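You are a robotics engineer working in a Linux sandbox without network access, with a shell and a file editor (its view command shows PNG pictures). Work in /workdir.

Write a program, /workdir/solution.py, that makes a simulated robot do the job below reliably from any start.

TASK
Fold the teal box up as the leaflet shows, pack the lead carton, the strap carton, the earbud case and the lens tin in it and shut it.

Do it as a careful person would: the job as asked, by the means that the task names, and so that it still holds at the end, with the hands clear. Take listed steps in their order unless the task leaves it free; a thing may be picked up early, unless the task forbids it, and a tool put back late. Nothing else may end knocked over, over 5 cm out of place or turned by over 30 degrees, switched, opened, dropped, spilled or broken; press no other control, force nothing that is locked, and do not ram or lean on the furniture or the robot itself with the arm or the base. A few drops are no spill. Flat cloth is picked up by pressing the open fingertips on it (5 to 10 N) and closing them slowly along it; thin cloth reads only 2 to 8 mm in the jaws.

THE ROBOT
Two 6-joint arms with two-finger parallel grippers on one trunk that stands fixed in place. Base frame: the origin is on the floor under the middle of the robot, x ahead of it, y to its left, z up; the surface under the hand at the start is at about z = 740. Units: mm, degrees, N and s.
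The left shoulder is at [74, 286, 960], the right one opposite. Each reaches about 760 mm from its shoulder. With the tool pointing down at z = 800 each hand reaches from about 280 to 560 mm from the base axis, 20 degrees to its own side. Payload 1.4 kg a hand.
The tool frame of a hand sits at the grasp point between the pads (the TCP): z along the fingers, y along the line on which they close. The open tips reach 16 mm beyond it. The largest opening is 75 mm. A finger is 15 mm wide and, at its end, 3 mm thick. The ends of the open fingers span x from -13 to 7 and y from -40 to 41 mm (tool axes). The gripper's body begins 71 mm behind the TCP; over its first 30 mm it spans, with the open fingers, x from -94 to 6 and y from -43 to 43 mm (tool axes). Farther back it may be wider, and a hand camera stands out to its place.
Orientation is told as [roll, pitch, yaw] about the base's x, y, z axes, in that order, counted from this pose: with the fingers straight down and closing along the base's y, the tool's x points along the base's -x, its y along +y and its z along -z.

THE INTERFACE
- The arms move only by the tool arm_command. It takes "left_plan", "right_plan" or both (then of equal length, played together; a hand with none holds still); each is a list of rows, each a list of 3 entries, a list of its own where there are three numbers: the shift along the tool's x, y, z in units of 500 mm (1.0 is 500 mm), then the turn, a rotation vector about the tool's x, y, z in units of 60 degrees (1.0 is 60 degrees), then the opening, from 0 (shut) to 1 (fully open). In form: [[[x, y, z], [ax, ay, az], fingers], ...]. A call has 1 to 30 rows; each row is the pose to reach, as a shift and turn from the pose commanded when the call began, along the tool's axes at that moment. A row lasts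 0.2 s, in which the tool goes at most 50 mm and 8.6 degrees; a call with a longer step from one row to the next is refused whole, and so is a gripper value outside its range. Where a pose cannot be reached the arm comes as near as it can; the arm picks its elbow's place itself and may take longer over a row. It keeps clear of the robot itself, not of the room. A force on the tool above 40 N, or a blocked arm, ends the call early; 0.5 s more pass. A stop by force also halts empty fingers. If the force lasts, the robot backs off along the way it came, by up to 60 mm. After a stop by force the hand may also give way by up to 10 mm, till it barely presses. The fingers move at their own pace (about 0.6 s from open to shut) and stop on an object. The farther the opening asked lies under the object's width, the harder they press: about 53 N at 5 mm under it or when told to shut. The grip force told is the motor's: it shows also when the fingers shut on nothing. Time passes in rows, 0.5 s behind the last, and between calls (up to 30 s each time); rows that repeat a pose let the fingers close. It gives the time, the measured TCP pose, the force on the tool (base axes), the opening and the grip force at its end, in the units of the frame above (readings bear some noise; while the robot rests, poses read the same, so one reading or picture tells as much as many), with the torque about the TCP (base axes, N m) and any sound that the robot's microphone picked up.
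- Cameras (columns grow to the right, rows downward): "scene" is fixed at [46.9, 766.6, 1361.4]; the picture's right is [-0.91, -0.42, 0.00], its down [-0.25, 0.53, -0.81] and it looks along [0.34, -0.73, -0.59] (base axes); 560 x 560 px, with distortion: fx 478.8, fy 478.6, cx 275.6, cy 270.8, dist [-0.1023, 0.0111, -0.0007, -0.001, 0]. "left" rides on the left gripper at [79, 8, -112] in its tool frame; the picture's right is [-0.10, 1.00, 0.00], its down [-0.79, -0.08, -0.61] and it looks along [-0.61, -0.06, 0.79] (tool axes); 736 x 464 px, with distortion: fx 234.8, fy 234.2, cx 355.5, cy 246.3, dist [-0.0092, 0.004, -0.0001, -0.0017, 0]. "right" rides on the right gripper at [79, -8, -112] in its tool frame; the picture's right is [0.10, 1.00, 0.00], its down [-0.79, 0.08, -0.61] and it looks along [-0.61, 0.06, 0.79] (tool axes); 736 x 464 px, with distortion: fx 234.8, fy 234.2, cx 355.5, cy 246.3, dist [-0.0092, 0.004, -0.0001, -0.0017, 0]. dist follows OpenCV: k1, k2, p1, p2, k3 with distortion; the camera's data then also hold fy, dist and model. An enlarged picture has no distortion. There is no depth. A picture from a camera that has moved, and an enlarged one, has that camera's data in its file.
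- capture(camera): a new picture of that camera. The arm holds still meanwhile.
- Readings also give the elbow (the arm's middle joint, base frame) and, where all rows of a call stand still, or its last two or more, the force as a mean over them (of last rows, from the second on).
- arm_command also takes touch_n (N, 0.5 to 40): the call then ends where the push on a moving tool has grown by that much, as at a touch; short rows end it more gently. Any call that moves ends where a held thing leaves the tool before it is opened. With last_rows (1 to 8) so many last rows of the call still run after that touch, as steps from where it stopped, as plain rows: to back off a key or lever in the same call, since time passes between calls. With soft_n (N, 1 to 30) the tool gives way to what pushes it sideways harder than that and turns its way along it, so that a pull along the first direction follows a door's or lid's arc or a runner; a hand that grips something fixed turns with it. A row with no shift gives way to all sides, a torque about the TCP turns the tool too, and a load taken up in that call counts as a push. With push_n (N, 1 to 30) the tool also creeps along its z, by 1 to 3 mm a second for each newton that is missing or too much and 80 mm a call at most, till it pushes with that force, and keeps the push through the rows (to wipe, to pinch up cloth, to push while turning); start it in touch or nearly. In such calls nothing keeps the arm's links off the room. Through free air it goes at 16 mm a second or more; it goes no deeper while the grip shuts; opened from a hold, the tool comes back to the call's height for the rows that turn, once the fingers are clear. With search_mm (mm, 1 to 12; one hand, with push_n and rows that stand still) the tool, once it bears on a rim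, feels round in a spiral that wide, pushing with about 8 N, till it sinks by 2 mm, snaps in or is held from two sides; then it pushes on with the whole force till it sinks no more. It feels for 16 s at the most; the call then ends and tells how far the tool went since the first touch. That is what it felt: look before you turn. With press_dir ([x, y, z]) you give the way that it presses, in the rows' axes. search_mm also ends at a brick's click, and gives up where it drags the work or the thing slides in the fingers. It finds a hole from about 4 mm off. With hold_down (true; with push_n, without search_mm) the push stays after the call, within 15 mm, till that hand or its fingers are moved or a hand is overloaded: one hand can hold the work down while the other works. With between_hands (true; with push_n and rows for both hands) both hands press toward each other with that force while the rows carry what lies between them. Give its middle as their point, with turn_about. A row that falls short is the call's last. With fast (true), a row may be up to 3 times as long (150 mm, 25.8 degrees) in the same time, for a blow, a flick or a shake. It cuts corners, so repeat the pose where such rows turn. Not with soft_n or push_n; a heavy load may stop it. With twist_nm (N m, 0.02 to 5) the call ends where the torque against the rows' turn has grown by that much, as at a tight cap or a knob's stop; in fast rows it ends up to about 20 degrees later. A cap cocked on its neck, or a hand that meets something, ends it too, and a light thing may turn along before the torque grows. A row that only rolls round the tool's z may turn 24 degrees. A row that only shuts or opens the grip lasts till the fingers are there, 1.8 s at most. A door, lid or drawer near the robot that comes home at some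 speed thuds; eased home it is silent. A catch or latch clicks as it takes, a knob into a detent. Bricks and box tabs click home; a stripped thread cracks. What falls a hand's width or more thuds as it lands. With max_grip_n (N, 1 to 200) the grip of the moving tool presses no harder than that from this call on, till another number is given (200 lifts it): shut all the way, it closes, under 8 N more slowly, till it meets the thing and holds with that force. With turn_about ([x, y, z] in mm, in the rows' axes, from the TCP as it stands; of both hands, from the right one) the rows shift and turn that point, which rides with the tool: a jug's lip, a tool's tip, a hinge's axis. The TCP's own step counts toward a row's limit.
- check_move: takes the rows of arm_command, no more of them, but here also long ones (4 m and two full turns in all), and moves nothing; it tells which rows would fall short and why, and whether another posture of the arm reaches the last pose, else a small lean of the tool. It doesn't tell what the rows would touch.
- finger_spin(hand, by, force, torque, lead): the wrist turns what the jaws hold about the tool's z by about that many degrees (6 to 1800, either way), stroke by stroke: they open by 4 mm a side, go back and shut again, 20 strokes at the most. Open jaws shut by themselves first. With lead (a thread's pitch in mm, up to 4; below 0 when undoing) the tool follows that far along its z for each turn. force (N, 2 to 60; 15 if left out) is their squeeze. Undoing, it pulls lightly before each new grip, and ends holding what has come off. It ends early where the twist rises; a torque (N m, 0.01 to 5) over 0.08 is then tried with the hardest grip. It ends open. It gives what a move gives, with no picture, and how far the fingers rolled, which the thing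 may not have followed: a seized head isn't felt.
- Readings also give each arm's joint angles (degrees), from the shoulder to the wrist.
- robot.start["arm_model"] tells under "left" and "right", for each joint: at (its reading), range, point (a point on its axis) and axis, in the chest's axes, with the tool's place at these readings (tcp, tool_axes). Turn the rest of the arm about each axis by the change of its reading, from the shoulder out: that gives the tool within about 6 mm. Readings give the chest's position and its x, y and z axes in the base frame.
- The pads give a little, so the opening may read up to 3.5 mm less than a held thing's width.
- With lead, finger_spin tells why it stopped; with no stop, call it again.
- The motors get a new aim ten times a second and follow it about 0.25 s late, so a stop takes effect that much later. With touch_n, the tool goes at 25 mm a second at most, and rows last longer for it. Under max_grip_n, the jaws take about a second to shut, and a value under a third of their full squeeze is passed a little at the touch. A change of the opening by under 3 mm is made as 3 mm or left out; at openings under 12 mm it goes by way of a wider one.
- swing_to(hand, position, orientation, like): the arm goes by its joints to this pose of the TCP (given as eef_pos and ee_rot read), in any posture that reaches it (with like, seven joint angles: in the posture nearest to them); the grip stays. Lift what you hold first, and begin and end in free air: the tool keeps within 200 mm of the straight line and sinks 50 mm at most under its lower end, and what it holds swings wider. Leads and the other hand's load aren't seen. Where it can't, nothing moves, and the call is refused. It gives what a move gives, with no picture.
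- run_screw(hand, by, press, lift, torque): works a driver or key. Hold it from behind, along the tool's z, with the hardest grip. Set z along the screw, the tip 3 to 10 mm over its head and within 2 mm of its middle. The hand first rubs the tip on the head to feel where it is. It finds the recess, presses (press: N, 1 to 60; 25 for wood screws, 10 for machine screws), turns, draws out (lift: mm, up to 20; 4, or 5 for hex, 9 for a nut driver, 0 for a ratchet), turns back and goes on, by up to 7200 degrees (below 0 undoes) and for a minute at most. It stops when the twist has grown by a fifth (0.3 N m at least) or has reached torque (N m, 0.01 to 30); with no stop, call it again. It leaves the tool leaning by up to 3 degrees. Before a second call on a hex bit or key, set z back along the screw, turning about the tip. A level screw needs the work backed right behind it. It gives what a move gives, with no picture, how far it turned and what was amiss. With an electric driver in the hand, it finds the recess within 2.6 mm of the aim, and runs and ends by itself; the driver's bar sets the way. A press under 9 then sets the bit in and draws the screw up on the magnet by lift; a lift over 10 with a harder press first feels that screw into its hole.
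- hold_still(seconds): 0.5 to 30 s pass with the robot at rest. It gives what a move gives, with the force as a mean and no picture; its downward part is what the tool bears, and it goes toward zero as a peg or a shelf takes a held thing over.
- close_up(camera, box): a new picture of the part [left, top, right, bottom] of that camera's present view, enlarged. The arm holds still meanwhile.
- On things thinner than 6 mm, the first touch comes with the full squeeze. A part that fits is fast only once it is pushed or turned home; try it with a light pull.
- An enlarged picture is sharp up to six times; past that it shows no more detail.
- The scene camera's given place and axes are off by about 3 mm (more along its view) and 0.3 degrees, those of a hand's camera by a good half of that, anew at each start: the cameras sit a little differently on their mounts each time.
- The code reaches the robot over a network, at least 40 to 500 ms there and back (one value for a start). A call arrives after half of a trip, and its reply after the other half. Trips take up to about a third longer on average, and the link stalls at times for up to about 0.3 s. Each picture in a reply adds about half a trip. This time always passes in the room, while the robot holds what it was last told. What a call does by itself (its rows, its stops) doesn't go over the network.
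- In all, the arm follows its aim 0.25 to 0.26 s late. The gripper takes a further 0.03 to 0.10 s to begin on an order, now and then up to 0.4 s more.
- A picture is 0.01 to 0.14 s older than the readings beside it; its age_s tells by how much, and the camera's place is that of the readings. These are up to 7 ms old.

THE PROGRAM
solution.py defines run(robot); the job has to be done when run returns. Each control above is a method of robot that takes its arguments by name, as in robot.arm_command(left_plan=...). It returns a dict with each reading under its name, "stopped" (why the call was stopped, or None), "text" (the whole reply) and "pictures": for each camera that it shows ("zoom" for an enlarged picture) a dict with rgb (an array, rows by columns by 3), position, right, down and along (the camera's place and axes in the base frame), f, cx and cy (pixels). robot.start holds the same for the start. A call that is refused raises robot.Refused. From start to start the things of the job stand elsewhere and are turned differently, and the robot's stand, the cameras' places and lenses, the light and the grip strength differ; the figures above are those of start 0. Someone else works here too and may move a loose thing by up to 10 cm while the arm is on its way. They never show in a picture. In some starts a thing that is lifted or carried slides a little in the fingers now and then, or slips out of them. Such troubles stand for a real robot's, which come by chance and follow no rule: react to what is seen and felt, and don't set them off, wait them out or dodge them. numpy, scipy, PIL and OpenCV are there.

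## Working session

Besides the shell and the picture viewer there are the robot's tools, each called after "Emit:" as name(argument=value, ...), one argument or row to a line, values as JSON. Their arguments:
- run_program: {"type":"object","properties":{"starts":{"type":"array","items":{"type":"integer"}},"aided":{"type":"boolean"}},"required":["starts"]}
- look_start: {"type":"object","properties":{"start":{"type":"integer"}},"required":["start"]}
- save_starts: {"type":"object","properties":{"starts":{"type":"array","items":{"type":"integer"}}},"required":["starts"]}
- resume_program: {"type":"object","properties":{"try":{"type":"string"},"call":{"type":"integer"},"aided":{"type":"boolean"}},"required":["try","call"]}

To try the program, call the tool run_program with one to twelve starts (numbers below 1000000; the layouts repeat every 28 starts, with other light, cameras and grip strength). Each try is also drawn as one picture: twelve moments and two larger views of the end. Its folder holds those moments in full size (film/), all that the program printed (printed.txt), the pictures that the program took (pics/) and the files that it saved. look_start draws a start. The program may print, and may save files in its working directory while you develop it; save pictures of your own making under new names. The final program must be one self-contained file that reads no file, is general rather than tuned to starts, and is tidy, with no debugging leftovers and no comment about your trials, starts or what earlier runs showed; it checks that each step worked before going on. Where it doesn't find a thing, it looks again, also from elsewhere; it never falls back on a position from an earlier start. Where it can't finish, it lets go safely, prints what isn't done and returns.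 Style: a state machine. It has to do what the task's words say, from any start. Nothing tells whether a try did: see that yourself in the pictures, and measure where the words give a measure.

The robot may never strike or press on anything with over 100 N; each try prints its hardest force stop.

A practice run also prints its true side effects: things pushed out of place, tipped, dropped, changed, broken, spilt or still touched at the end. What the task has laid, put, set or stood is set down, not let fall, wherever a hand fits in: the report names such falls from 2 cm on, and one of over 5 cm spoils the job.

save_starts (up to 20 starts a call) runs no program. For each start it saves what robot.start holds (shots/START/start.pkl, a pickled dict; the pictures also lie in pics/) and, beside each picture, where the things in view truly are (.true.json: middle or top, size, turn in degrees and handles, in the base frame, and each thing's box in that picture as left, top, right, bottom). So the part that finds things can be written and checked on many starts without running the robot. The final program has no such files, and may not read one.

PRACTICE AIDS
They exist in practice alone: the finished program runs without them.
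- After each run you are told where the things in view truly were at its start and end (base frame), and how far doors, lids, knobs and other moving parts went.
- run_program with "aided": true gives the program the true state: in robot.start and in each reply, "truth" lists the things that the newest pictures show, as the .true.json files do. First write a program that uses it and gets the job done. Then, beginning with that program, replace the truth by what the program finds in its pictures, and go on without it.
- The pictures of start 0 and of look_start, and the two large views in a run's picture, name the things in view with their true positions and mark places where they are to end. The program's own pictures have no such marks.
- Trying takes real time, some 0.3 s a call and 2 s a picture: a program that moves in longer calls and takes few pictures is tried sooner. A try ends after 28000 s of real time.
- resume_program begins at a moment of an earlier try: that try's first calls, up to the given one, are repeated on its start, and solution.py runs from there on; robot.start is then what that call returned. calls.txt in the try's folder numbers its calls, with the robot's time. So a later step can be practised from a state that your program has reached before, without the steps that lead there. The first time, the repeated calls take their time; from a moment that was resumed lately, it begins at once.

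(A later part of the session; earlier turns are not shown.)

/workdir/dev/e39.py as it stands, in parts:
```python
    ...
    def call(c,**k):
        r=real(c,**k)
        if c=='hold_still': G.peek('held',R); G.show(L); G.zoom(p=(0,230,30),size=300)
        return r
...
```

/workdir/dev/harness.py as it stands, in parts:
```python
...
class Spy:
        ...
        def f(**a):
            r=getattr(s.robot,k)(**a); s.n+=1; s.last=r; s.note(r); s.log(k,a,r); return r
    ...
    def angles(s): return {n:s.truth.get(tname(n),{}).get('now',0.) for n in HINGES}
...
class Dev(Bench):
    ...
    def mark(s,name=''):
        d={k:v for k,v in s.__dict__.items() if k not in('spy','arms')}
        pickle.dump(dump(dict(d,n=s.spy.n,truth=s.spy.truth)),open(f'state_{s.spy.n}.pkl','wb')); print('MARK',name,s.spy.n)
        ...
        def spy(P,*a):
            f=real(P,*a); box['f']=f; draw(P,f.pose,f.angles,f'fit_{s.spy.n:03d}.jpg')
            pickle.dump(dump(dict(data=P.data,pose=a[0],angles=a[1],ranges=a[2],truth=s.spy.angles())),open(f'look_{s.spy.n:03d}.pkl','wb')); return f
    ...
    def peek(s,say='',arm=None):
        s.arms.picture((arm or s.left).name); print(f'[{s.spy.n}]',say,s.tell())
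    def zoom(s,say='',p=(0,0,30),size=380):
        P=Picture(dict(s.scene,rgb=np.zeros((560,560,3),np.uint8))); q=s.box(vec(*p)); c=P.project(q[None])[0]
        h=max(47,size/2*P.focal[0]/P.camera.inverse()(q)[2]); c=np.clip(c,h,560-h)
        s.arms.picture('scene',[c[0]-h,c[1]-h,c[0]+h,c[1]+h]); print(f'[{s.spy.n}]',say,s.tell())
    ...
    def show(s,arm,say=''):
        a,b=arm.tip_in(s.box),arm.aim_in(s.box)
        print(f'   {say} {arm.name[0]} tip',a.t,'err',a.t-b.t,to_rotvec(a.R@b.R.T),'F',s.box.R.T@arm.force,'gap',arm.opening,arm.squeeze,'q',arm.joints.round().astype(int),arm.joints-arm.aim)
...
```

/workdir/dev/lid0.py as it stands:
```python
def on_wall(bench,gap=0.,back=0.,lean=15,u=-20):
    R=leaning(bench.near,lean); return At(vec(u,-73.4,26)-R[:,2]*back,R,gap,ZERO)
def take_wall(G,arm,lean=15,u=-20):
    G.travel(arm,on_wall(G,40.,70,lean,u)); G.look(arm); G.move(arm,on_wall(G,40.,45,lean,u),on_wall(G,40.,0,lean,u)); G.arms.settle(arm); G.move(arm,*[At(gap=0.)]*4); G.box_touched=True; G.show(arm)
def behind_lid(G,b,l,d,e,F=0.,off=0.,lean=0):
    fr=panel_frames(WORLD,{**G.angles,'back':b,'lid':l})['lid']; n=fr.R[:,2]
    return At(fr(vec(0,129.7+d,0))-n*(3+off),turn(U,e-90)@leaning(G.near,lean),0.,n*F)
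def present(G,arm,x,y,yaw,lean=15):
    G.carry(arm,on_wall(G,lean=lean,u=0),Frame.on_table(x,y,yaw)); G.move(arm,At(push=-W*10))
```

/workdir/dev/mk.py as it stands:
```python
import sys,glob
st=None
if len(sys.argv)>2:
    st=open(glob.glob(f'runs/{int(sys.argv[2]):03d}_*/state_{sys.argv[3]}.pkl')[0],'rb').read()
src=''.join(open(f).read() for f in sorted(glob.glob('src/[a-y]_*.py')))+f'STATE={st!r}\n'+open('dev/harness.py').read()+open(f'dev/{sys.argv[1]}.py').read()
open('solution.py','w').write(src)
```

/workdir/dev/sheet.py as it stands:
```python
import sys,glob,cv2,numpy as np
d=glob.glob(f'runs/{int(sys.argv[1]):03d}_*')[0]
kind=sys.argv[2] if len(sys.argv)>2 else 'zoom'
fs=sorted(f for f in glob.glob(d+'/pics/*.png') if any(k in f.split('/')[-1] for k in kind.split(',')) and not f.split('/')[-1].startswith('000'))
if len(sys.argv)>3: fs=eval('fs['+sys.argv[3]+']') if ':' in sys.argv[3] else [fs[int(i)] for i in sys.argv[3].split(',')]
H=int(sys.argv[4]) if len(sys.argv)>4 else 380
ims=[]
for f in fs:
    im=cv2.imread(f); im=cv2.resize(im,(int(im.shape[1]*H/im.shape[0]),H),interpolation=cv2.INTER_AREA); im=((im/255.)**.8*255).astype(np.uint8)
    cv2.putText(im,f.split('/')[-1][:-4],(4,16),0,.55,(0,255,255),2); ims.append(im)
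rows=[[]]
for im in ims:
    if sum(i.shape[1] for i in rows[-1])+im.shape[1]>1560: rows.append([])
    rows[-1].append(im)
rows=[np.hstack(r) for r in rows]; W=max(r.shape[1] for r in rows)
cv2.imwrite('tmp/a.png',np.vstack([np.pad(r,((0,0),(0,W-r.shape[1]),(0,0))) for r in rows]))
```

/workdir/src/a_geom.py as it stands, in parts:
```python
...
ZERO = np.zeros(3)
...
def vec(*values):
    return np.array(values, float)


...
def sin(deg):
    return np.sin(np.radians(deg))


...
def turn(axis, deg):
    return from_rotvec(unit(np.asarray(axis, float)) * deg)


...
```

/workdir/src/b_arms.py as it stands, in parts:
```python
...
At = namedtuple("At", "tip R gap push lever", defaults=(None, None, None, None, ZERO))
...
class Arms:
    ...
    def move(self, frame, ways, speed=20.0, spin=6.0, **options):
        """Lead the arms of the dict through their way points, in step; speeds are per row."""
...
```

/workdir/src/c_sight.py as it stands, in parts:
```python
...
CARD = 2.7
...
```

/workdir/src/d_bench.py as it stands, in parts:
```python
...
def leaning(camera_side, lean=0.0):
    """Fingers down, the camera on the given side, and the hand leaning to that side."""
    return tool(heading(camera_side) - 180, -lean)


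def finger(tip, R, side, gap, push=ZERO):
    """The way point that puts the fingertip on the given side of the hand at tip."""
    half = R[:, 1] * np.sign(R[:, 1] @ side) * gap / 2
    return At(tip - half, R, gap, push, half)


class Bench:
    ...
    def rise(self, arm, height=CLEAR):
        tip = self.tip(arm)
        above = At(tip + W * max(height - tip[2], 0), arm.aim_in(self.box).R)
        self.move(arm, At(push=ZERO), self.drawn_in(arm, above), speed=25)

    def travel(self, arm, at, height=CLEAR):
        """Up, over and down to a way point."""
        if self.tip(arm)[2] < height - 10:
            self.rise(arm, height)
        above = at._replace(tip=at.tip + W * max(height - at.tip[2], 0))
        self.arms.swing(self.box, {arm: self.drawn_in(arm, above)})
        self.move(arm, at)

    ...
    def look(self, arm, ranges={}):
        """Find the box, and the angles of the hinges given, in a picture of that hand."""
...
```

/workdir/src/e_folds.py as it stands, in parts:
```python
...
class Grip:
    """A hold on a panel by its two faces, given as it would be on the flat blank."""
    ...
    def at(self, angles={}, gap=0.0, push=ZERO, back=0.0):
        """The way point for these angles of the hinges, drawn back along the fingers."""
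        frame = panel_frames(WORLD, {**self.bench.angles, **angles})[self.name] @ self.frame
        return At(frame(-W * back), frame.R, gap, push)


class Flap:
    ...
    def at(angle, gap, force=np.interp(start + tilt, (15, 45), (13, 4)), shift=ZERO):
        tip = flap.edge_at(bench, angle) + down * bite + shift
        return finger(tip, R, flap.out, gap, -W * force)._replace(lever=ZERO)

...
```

View /workdir/tmp/a.png

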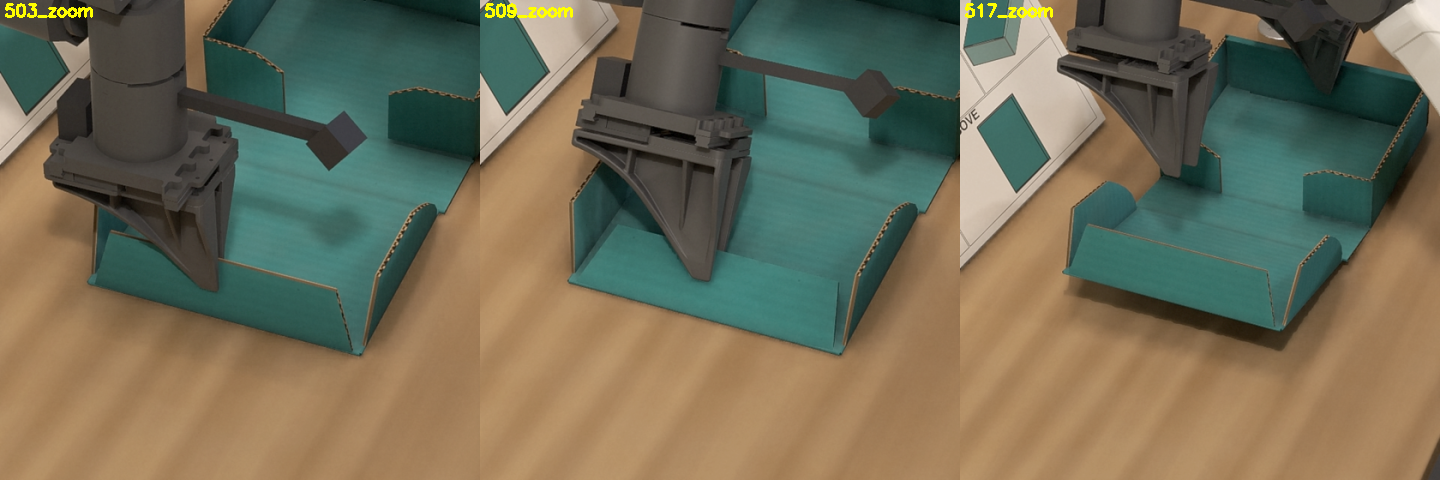

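```bash
cd /workdir; cat dev/lid0.py > dev/e40.py; cat >> dev/e40.py <<'E'
def heard(G): return G.spy.last.get('heard') or ''
def run(robot):
    G=Dev(robot); R=G.right; L=G.left; G.angles.update({'back':11,'lid':6,'flap':93,'right wing':81})
    bl=lambda *x,**k: behind_lid(G,*x,lean=30,**k)
    a=bl(11,6,125,25,off=16); out=a._replace(tip=a.tip-a.R[:,2]*70)
    G.travel(L,out,150); G.move(L,a)
    for w in ([(20,6,125,22,0),(35,6,125,20,0),(50,8,120,22,1),(70,15,80,25,2),(80,20,60,28,3),(90,25,50,30,4)],):
        G.move(L,*[bl(*x) for x in w],speed=10); G.show(L); G.peek(str(w[-1]),R)
    G.move(R,At(push=ZERO),At(gap=36.),At()); G.move(R,At(vec(0,-73,70)),At(vec(0,-170,110))); G.peek('free',R); G.mark()
    for w in ((90,35,55,38,3),(90,45,60,45,3),(90,55,68,52,3),(90,65,75,60,3),(90,75,85,65,3),(90,83,95,70,3),(90,90,100,70,6)):
        G.move(L,bl(*w),speed=6); h=heard(G); G.show(L); G.zoom(f'{w} {h}',p=(0,0,50),size=300); G.peek('',R)
    G.arms.call('hold_still',seconds=6); G.mark()
    G.rise(L); G.arms.call('hold_still',seconds=5); G.zoom(p=(0,0,50),size=300); G.peek('',R)
E
python3 dev/mk.py e40 82 444
```

```text
(no output)
```

Emit:
resume_program(
  try="082_start26",
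  call=444,
  aided=true,
)

```text
start 26: the program ran to its end; ended at 891 s after 35 calls; force stops 0; side effects: order box lid is still touched; picture: runs/083_start26/film.png
truly, at the start (base frame, mm): teal box middle [451.0, 101.0, 741.0], turned 1.0 degrees; lead carton middle [348.0, -240.0, 750.0], turned 31.0 degrees; teal box inside top [451.0, 102.0, 743.0], turned 1.0 degrees; strap carton middle [307.0, -84.0, 748.0], turned 18.0 degrees; earbud case middle [502.0, -375.0, 750.0], turned 60.0 degrees; lens tin middle [497.0, -198.0, 749.0], turned 52.0 degrees; teal box left front ear middle [331.0, -5.0, 741.0], turned to -0.0 degrees (shut 90.0, open 0.0); teal box left side middle [328.0, 98.0, 741.0], turned to 0.0 degrees (shut 90.0, open 0.0); teal box front wall middle [454.0, -3.0, 741.0], turned to -0.0 degrees (shut 90.0, open 0.0); teal box left back ear middle [326.0, 200.0, 741.0], turned to 0.0 degrees (shut 90.0, open 0.0); teal box wall top middle [455.0, -32.0, 741.0], turned to -0.0 degrees (shut 90.0, open 0.0); teal box inner wall middle [455.0, -62.0, 741.0], turned to -0.0 degrees (shut 90.0, open 0.0); teal box back wall middle [449.0, 204.0, 741.0], turned to -0.0 degrees (shut 90.0, open 0.0); yellow lead middle [337.0, -535.0, 742.0]; small yellow plug middle [457.0, -511.0, 744.0], turned -90.0 degrees; teal box left lid wing middle [334.0, 302.0, 741.0], turned to 0.0 degrees (shut 90.0, open 0.0)
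truly, at the end (base frame, mm): teal box middle [430.0, -152.0, 760.0], turned 12.0 degrees; lead carton middle [353.0, -273.0, 750.0], turned 7.0 degrees; teal box inside top [430.0, -150.0, 762.0], turned 12.0 degrees; strap carton middle [234.0, -187.0, 748.0], turned -9.0 degrees; earbud case middle [502.0, -375.0, 750.0], turned 60.0 degrees; lens tin middle [507.0, -240.0, 749.0], turned 37.0 degrees; teal box lid middle [413.0, -68.0, 902.0], turned to 10.6 degrees (shut 90.0, open 0.0); teal box back wall middle [414.0, -74.0, 805.0], turned to 64.4 degrees (shut 90.0, open 0.0); teal box wall top middle [447.0, -234.0, 794.0], turned to 84.2 degrees (shut 90.0, open 0.0); teal box left side middle [337.0, -178.0, 786.0], turned to 89.2 degrees (shut 90.0, open 0.0); teal box inner wall middle [445.0, -225.0, 770.0], turned to 95.0 degrees (shut 90.0, open 0.0); teal box right back ear middle [484.0, -74.0, 805.0], turned to 87.7 degrees (shut 90.0, open 0.0); teal box lid flap middle [417.0, -88.0, 973.0], turned to 92.9 degrees (shut 90.0, open 0.0); teal box right lid wing middle [510.0, -68.0, 906.0], turned to 81.2 degrees (shut 90.0, open 0.0); teal box left front ear middle [380.0, -241.0, 768.0], turned to 89.6 degrees (shut 90.0, open 0.0); teal box left lid wing middle [326.0, -106.0, 906.0], turned to 86.8 degrees (shut 90.0, open 0.0)
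truly, parts that move: teal box left front ear turns from 90 (shut) to 0 (open) degrees: -0 at the start, -0 to 89.6 on the way, 89.6 at the end; teal box left side turns from 90 (shut) to 0 (open) degrees: 0 at the start, 0 to 89.2 on the way, 89.2 at the end; teal box front wall turns from 90 (shut) to 0 (open) degrees: -0 at the start, -0 to 90 on the way, 89.5 at the end; teal box left back ear turns from 90 (shut) to 0 (open) degrees: 0 at the start, 0 to 90 on the way, 88.5 at the end; teal box wall top turns from 90 (shut) to 0 (open) degrees: -0 at the start, -0 to 85.9 on the way, 84.2 at the end; teal box inner wall turns from 90 (shut) to 0 (open) degrees: -0 at the start, -0 to 95 on the way, 95 at the end; teal box back wall turns from 90 (shut) to 0 (open) degrees: -0 at the start, -0 to 90.5 on the way, 64.4 at the end; teal box left lid wing turns from 90 (shut) to 0 (open) degrees: 0 at the start, 0 to 87 on the way, 86.8 at the end
.3] err [-7.3 -5.  -4.7] [-0.6  0.9 -1.5] F [ 0.2  0.7 -2.7] gap 0.0 42.4 q [ 29  24 126 -19  70  50] [ 0.5  0.7  0.3 -0.5 -1.4  0. ]
[458] (90, 45, 60, 45, 3)  front=90 top=84 inner=95 back=57 lid=9 flap=93 LW=87 LFE=90 LBE=88 RW=81 [ 424 -134  741] 7.0 
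[459]  front=90 top=84 inner=95 back=57 lid=9 flap=93 LW=87 LFE=90 LBE=88 RW=81 [ 424 -134  741] 7.0 
    l tip [-8.2 22.5 89.5] err [-8.2 -0.8 -7.5] [ 0.3  1.1 -1. ] F [-1.8  2.   0.7] gap 0.0 42.4 q [ 33  25 121  -9  78  48] [ 0.4  0.4  0.8 -0.1 -0.6 -0.3]
[461] (90, 55, 68, 52, 3)  front=90 top=84 inner=95 back=62 lid=10 flap=93 LW=87 LFE=90 LBE=88 RW=81 [ 424 -135  741] 8.0 
[462]  front=90 top=84 inner=95 back=62 lid=10 flap=93 LW=87 LFE=90 LBE=88 RW=81 [ 424 -135  741] 8.0 
    l tip [-7.9 11.8 80.6] err [-7.9  1.3 -9.4] [ 0.7  1.5 -0.8] F [-2.6  2.6  0.8] gap 0.0 43.0 q [ 37  28 114   1  85  46] [ 0.2  0.6  0.7  0.5 -0.7 -0.2]
[464] (90, 65, 75, 60, 3)  front=90 top=84 inner=95 back=66 lid=11 flap=93 LW=87 LFE=90 LBE=88 RW=81 [ 424 -140  741] 9.0 
[465]  front=90 top=84 inner=95 back=66 lid=11 flap=93 LW=87 LFE=90 LBE=88 RW=81 [ 424 -140  741] 9.0 
    l tip [-6.6  0.7 70.4] err [ -6.6   5.  -10.3] [ 1.2  1.6 -0.6] F [-2.8  2.8  1.5] gap 0.0 42.8 q [ 40  31 107   7  90  46] [-0.1  0.6  0.6  0.8 -0.6 -0.5]
[467] (90, 75, 85, 65, 3)  front=90 top=84 inner=95 back=70 lid=12 LW=87 LFE=90 LBE=88 RW=81 RBE=88 [ 425 -144  741] 10.0 
[468]  front=90 top=84 inner=95 back=70 lid=12 LW=87 LFE=90 LBE=88 RW=81 RBE=88 [ 425 -144  741] 10.0 
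    l tip [  1.8 -16.6  70.6] err [1.8 0.6 0.2] [ 0.  -0.5 -0.3] F [-2.5  3.1  3.8] gap 0.0 42.8 q [ 43  35 101  11  96  46] [-0.2 -0.   0.2 -0.6  0.1 -0.6]
[470] (90, 83, 95, 70, 3)  front=90 top=84 inner=95 back=77 lid=14 LW=87 LFE=90 LBE=89 RW=81 RBE=89 [ 425 -145  741] 10.0 
[471]  front=90 top=84 inner=95 back=77 lid=14 LW=87 LFE=90 LBE=89 RW=81 RBE=89 [ 425 -145  741] 10.0 
    l tip [  6.6 -23.5  69.3] err [ 6.6 -0.1 10.6] [ 0.3 -2.   0.1] F [-4.5  4.6 11.1] gap 0.0 42.9 q [ 44  36 100  10  97  46] [-0.  -1.  -0.5  0.1  1.4 -0.8]
[473] (90, 90, 100, 70, 6)  front=90 top=84 inner=95 back=82 lid=10 flap=93 LFE=90 LBE=89 RW=81 RBE=89 [ 428 -148  741] 11.0 
[474]  front=90 top=84 inner=95 back=82 lid=10 flap=93 LFE=90 LBE=89 RW=81 RBE=89 [ 428 -148  741] 11.0 
MARK  475
[478]  top=84 inner=95 back=64 lid=11 flap=93 LS=89 LW=87 LFE=90 RW=81 RBE=88 [ 430 -152  760] 12.0 14
[479]  top=84 inner=95 back=64 lid=11 flap=93 LS=89 LW=87 LFE=90 RW=81 RBE=88 [ 430 -152  760] 12.0 14
```

```bash
cd /workdir; cat dev/lid0.py > dev/e41.py; cat >> dev/e41.py <<'E'
def heard(G): return G.spy.last.get('heard') or ''
def run(robot):
    G=Dev(robot); R=G.right; L=G.left
    grip=Grip(G,'flap',vec(0,300),V,G.near,0)
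    b,l=G.angles['back'],G.angles['lid']
    G.move(L,*[grip.at({'back':b*(1-s),'lid':l*(1-s),'flap':100*s},push=-W*4*s) for s in np.linspace(0,1,6)[1:]],speed=15); G.angles.update(back=0,lid=0,flap=100)
    def loose(a,f=1):
        back=turn(U,a)@-W
        return finger(grip.at({'flap':a}).tip+back*CARD/2,turn(U,np.interp(a,(100,170),(10,3)))@leaning(G.near),V,np.interp(a,(100,140),(10,32)),(-back*.5-W*.5)*f*a/12)
    G.move(L,*[loose(a) for a in np.linspace(105,172,8)],loose(172),speed=4); G.show(L); G.peek('over',R)
    G.arms.call('hold_still',seconds=6); G.peek('held',R); G.zoom(p=(0,230,30),size=300)
    G.move(L,*[loose(a,np.interp(a,(100,170),(0,1))) for a in (150,125,100)],speed=5)
    G.move(L,At(vec(0,265,25),leaning(G.near),40.,ZERO),At(vec(0,260,130))); G.arms.call('hold_still',seconds=3)
    G.angles.update(back=11,lid=5); G.look(L,{'back':(0,45),'flap':(70,120)}); G.mark()
    bl=lambda *x,**k: behind_lid(G,*x,lean=30,**k)
    a=bl(11,6,125,25,off=16); out=a._replace(tip=a.tip-a.R[:,2]*70)
    G.travel(L,out,130); G.move(L,a)
    G.move(L,*[bl(*x) for x in [(20,6,125,22,0),(35,6,125,20,0),(50,8,120,22,1),(70,15,80,25,2),(80,22,60,28,3),(90,35,50,35,4)]],speed=10); G.arms.call('hold_still',seconds=6); G.peek('up',R)
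    G.move(L,*[bl(*x) for x in [(70,25,65,25,1),(50,18,75,22,0),(35,12,85,20,0)]],speed=14); G.peek('rest',R); G.mark()
    G.move(R,At(push=ZERO),At(gap=36.),At()); G.move(R,At(vec(0,-73,80)))
    stop=lambda off,h=18: At(vec(0,-78-6-off,h),leaning(-V,43),60.)
    G.move(R,stop(40,80),stop(12)); G.move(R,stop(0),speed=4); G.peek('stop',R); G.zoom(p=(0,0,50),size=380); G.mark()
    for w in ([(45,14,80,22,0),(60,18,65,25,1),(75,22,52,28,2.5),(90,28,45,30,4)],[(90,45,50,45,4)],[(90,60,60,55,4)],[(90,72,70,62,4)],[(90,82,85,70,4)],[(90,90,100,70,6)]):
        G.arms.move(G.box,{L:[bl(*x) for x in w],R:[At(push=V*x[4]*sin(x[0]+x[1])) for x in w]},speed=6); h=heard(G); G.show(L); G.zoom(f'{w[-1]} {h}',p=(0,0,50),size=300)
    G.arms.call('hold_still',seconds=6); G.mark()
    G.rise(L); G.arms.call('hold_still',seconds=5); G.zoom(p=(0,0,50),size=300); G.peek('',R)
E
python3 dev/mk.py e41 82 428
```

```text
(no output)
```

Emit:
resume_program(
  try="082_start26",
  call=428,
  aided=true,
)

```text
start 26: the program ran to its end; ended at 898 s after 42 calls; force stops 0; side effects: none; picture: runs/084_start26/film.png
truly, at the start (base frame, mm): teal box middle [451.0, 101.0, 741.0], turned 1.0 degrees; lead carton middle [348.0, -240.0, 750.0], turned 31.0 degrees; teal box inside top [451.0, 102.0, 743.0], turned 1.0 degrees; strap carton middle [307.0, -84.0, 748.0], turned 18.0 degrees; earbud case middle [502.0, -375.0, 750.0], turned 60.0 degrees; lens tin middle [497.0, -198.0, 749.0], turned 52.0 degrees; teal box left front ear middle [331.0, -5.0, 741.0], turned to -0.0 degrees (shut 90.0, open 0.0); teal box left side middle [328.0, 98.0, 741.0], turned to 0.0 degrees (shut 90.0, open 0.0); teal box front wall middle [454.0, -3.0, 741.0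], turned to -0.0 degrees (shut 90.0, open 0.0); teal box left back ear middle [326.0, 200.0, 741.0], turned to 0.0 degrees (shut 90.0, open 0.0); teal box wall top middle [455.0, -32.0, 741.0], turned to -0.0 degrees (shut 90.0, open 0.0); teal box inner wall middle [455.0, -62.0, 741.0], turned to -0.0 degrees (shut 90.0, open 0.0); teal box back wall middle [449.0, 204.0, 741.0], turned to -0.0 degrees (shut 90.0, open 0.0); yellow lead middle [337.0, -535.0, 742.0]; small yellow plug middle [457.0, -511.0, 744.0], turned -90.0 degrees; teal box left lid wing middle [334.0, 302.0, 741.0], turned to 0.0 degrees (shut 90.0, open 0.0)
truly, at the end (base frame, mm): teal box middle [424.0, -14.0, 741.0], turned 0.0 degrees; lead carton middle [348.0, -240.0, 750.0], turned 31.0 degrees; teal box inside top [424.0, -12.0, 743.0], turned 0.0 degrees; strap carton middle [234.0, -187.0, 748.0], turned -9.0 degrees; lens tin middle [497.0, -198.0, 749.0], turned 52.0 degrees; teal box front wall middle [423.0, -91.0, 768.0], turned to 89.5 degrees (shut 90.0, open 0.0); teal box inner wall middle [423.0, -84.0, 769.0], turned to 94.9 degrees (shut 90.0, open 0.0); teal box wall top middle [423.0, -88.0, 795.0], turned to 84.3 degrees (shut 90.0, open 0.0); teal box left front ear middle [356.0, -87.0, 768.0], turned to 89.6 degrees (shut 90.0, open 0.0); teal box right front ear middle [491.0, -88.0, 768.0], turned to 89.6 degrees (shut 90.0, open 0.0); teal box left side middle [327.0, -13.0, 768.0], turned to 89.2 degrees (shut 90.0, open 0.0); teal box right side middle [521.0, -15.0, 768.0], turned to 89.1 degrees (shut 90.0, open 0.0); teal box left back ear middle [357.0, 61.0, 768.0], turned to 88.2 degrees (shut 90.0, open 0.0); teal box right back ear middle [492.0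, 62.0, 768.0], turned to 83.7 degrees (shut 90.0, open 0.0); teal box back wall middle [424.0, 89.0, 746.0], turned to 9.0 degrees (shut 90.0, open 0.0); teal box lid middle [425.0, 184.0, 768.0], turned to 5.9 degrees (shut 90.0, open 0.0)
truly, parts that move: teal box left front ear turns from 90 (shut) to 0 (open) degrees: -0 at the start, -0 to 89.8 on the way, 89.6 at the end; teal box left side turns from 90 (shut) to 0 (open) degrees: 0 at the start, 0 to 89.2 on the way, 89.2 at the end; teal box front wall turns from 90 (shut) to 0 (open) degrees: -0 at the start, -0 to 90.2 on the way, 89.5 at the end; teal box left back ear turns from 90 (shut) to 0 (open) degrees: 0 at the start, 0 to 88.3 on the way, 88.2 at the end; teal box wall top turns from 90 (shut) to 0 (open) degrees: -0 at the start, -0 to 85.9 on the way, 84.3 at the end; teal box inner wall turns from 90 (shut) to 0 (open) degrees: -0 at the start, -0 to 94.9 on the way, 94.9 at the end; teal box back wall turns from 90 (shut) to 0 (open) degrees: -0 at the start, -0 to 11.1 on the way, 9 at the end; teal box left lid wing turns from 90 (shut) to 0 (open) degrees: 0 at the start, 0 to 87 on the way, 86.9 at the end
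.0 
[438] l 240 0.84 back=0 flap=103 | true front=90 top=86 inner=95 lid=3 flap=103 LS=89 LFE=90 RS=89 RW=86 RFE=90 [422 -38 741] 0.0 
MARK  438
[445] up front=90 top=86 inner=95 back=11 LS=89 LFE=90 LBE=88 RS=89 RFE=90 RBE=84 [423 -39 741] -1.0 
[447] rest front=90 top=86 inner=95 lid=6 flap=103 LS=89 LW=87 LFE=90 RW=86 RFE=90 [423 -39 741] -1.0 
MARK  447
[452] stop front=90 top=84 inner=95 back=9 lid=6 flap=103 LS=89 LW=87 LFE=90 RW=86 RFE=90 [423 -25 742] -1.0 
[453]  front=90 top=84 inner=95 back=9 lid=6 flap=103 LS=89 LW=87 LFE=90 RW=86 RFE=90 [423 -25 742] -1.0 
MARK  453
    l tip [-9.3 51.5 93.1] err [-9.2 -7.8 -3.1] [-0.2  1.1 -1.7] F [-1.9  1.9  1.4] gap 0.0 41.3 q [ 23  30 135 -43  57  58] [ 1.1  0.4  0.   0.3 -0.8  0.3]
[455] (90, 28, 45, 30, 4)  front=90 top=84 inner=95 back=9 LS=89 LFE=90 LBE=88 RS=89 RFE=90 RBE=84 [424 -14 741] 0.0 
    l tip [-8.6 35.6 89.6] err [-8.6 -8.7 -3.3] [-1.   0.8 -1.9] F [-0.3  0.1 -1.7] gap 0.0 41.7 q [ 29  25 127 -22  70  50] [ 0.9  0.8  0.2 -0.9 -1.6  0.3]
[457] (90, 45, 50, 45, 4)  front=90 top=84 inner=95 back=9 LS=89 LFE=90 LBE=88 RS=89 RFE=90 RBE=84 [424 -14 741] 0.0 
    l tip [-12.7  28.2  73.6] err [-12.7   1.4 -14.6] [ 1.4  2.2 -1. ] F [-3.8  2.6  1. ] gap 0.0 41.5 q [ 34  27 120  -7  80  47] [ 0.6  1.   0.9  0.8 -0.4 -0.3]
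[459] (90, 60, 60, 55, 4)  front=90 top=84 inner=95 back=9 lid=6 LS=89 LFE=90 LBE=88 RS=89 RFE=90 RBE=84 [424 -14 741] 0.0 
    l tip [-12.6  15.1  63.8] err [-12.6   3.7 -16.4] [ 1.6  2.5 -0.9] F [-3.4  2.4  0.8] gap 0.0 41.5 q [ 38  30 112   2  87  46] [ 0.4  1.2  0.7  1.  -0.6 -0.3]
[461] (90, 72, 70, 62, 4)  front=90 top=84 inner=95 back=9 lid=6 LS=89 LFE=90 LBE=88 RS=89 RFE=90 RBE=84 [424 -14 741] 0.0 
    l tip [-11.9   0.3  53.5] err [-11.9   7.3 -17.1] [ 2.   2.5 -0.8] F [-1.1  2.7  1.2] gap 0.0 41.3 q [ 42  35 103  12  95  46] [ 0.2  1.1  1.   1.1 -0.4 -0.4]
[463] (90, 82, 85, 70, 4)  front=90 top=84 inner=95 back=9 lid=6 LS=89 LFE=90 LBE=88 RS=89 RFE=90 RBE=84 [424 -14 741] 0.0 
    l tip [-17.5  -3.1  27.4] err [-17.5  20.3 -31.4] [4.5 4.  0.2] F [-2.7  3.4  1.2] gap 0.0 41.5 q [ 44  39 101  12  96  47] [-0.   1.9  2.   2.1  0.3 -0.3]
[465] (90, 90, 100, 70, 6)  front=90 top=84 inner=95 back=9 lid=6 LS=89 LFE=90 LBE=88 RS=89 RFE=90 RBE=84 [424 -14 741] 0.0 
MARK  466
[469]  front=90 top=84 inner=95 back=9 lid=6 LS=89 LFE=90 LBE=88 RS=89 RFE=90 RBE=84 [424 -14 741] 0.0 
[470]  front=90 top=84 inner=95 back=9 lid=6 LS=89 LFE=90 LBE=88 RS=89 RFE=90 RBE=84 [424 -14 741] 0.0
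```

```bash
cd /workdir; grep -E "^4(3[89]|4|5[0-2])" runs/084_start26/log.txt | cut -c1-130; head -c 1500 runs/084_start26/printed.txt; python3 - <<'E'
import cv2,glob,numpy as np
fs=sorted(glob.glob('runs/084_start26/pics/*.png'))[-22:]; print([f[-14:] for f in fs])
E
python3 dev/sheet.py 84 right,zoom -15:-8 300
```

```text
439 l n=14 p=[379.4, 283.7, 873.5] r=[-66.3, -9.6, 27.0] F=[2.2, 1.3, -1.1] g=0.0,41.6 q=[-26  23 128  16  24   3] e=[ 0.   0.3 -0
440 l n=4 p=[374.0, 280.4, 800.2] r=[-67.4, -9.9, 26.9] F=[0.7, 0.5, 1.8] g=0.0,41.7 q=[-26  37 131  -1  23   3] e=[ 0.   0.1  0.8
441 l n=4 p=[409.0, 228.7, 774.5] r=[-67.6, -9.6, 26.8] F=[-2.3, 0.2, 2.2] g=0.0,41.3 q=[-15  45 132 -32  27  27] e=[-0.5  0.2 -0.
442 l n=30 p=[405.8, 30.7, 854.3] r=[-61.7, -12.7, 23.8] F=[-1.6, 1.1, 1.9] g=0.0,41.8 q=[ 22  27 135 -38  57  56] e=[-2.1 -0.   2
443 l n=2 p=[403.4, 16.6, 844.2] r=[-58.0, -13.8, 22.8] F=[-2.4, 1.3, 1.0] g=0.0,41.4 q=[ 25  28 133 -35  62  55] e=[ 1.1  0.7  0.
446 l n=12 p=[416.0, 155.2, 836.4] r=[-71.8, -8.2, 28.4] F=[-1.7, -0.5, 2.1] g=0.0,41.8 q=[ -2  36 140 -52  34  52] e=[ 0.1  0.3 -
448 r n=4 p=[411.6, -107.2, 780.0] r=[1.5, -15.7, -1.3] F=[-0.3, 0.2, -1.2] g=35.5,0.1 q=[ 28  36 104  25  96  29] e=[-0.  -0.4  0
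449 r n=3 p=[414.9, -97.4, 834.2] r=[2.2, -16.9, -0.6] F=[0.9, 0.3, -1.6] g=35.5,0.1 q=[ 29  30 100  34  96  29] e=[-0.2  0.2 -0.1
450 r n=20 p=[412.1, -128.8, 767.7] r=[-0.3, -45.0, 89.1] F=[-0.6, -0.4, 1.3] g=59.5,0.1 q=[ 14  35 116  14  47 -70] e=[-0.1 -0.  
451 r n=3 p=[417.8, -116.1, 769.4] r=[-1.9, -45.2, 90.3] F=[-1.1, -1.7, 0.1] g=59.5,0.1 q=[ 15  36 116  12  48 -67] e=[-0.1 -0.  -
    l tip [  4.9 239.4   3.1] err [ 4.9  9.7 -2.5] [ 1.9 -0.7  0.1] F [ 2.2  1.1 16.7] gap 30.5 0.1 q [16 51 84 48 93 15] [-0.6  0.5 -0.2 -0.5  2.1 -0.4]
[431] over front=90 top=86 inner=95 flap=172 LS=89 LW=87 LFE=90 RW=87 RFE=90 [422 -38 741] 0.0 
[433] held front=90 top=86 inner=95 flap=172 LS=89 LW=87 LFE=90 RW=87 RFE=90 [422 -38 741] 0.0 
[434]  front=90 top=86 inner=95 flap=172 LS=89 LW=87 LFE=90 RW=87 RFE=90 [422 -38 741] 0.0 
[438] l 240 0.84 back=0 flap=103 | true front=90 top=86 inner=95 lid=3 flap=103 LS=89 LFE=90 RS=89 RW=86 RFE=90 [422 -38 741] 0.0 
MARK  438
[445] up front=90 top=86 inner=95 back=11 LS=89 LFE=90 LBE=88 RS=89 RFE=90 RBE=84 [423 -39 741] -1.0 
[447] rest front=90 top=86 inner=95 lid=6 flap=103 LS=89 LW=87 LFE=90 RW=86 RFE=90 [423 -39 741] -1.0 
MARK  447
[452] stop front=90 top=84 inner=95 back=9 lid=6 flap=103 LS=89 LW=87 LFE=90 RW=86 RFE=90 [423 -25 742] -1.0 
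[453]  front=90 top=84 inner=95 back=9 lid=6 flap=103 LS=89 LW=87 LFE=90 RW=86 RFE=90 [423 -25 742] -1.0 
MARK  453
    l tip [-9.3 51.5 93.1] err [-9.2 -7.8 -3.1] [-0.2  1.1 -1.7] F [-1.9  1.9  1.4] gap 0.0 41.3 q [ 23  30 135 -43  57  58] [ 1.1  0.4  0.   0.3 -0.8  0.3]
[455] (90, 28, 45, 30, 4)  front=90 top=84 inner=95 back=9 LS=89 LFE=90 LBE=88 RS=89 RFE=90 RBE=84 [424 -14 741] 0.0 
    l tip [-8.6 35.6 89.6] err [-8.6 -8.7 -3.3] [-1.   0.8 -1.9] F [-0.3  0.1 -1.7] gap 0.0 41.7 q [ 29  25 127 -22  70  50] [ 0.9  0.8  0.2 -0.9 -1.6  0.3]
[457] (90, 45, 50, 45, 4)  front=90 top=84 inner['/505_right.png', '/507_right.png', 's/508_zoom.png', 's/512_left.png', '/520_right.png', '/522_right.png', '/527_right.png', 's/528_zoom.png', 's/530_zoom.png', 's/532_zoom.png', 's/534_zoom.png', 's/536_zoom.png', 's/538_zoom.png', 's/540_zoom.png', 's/545_zoom.png', '/546_right.png']
```

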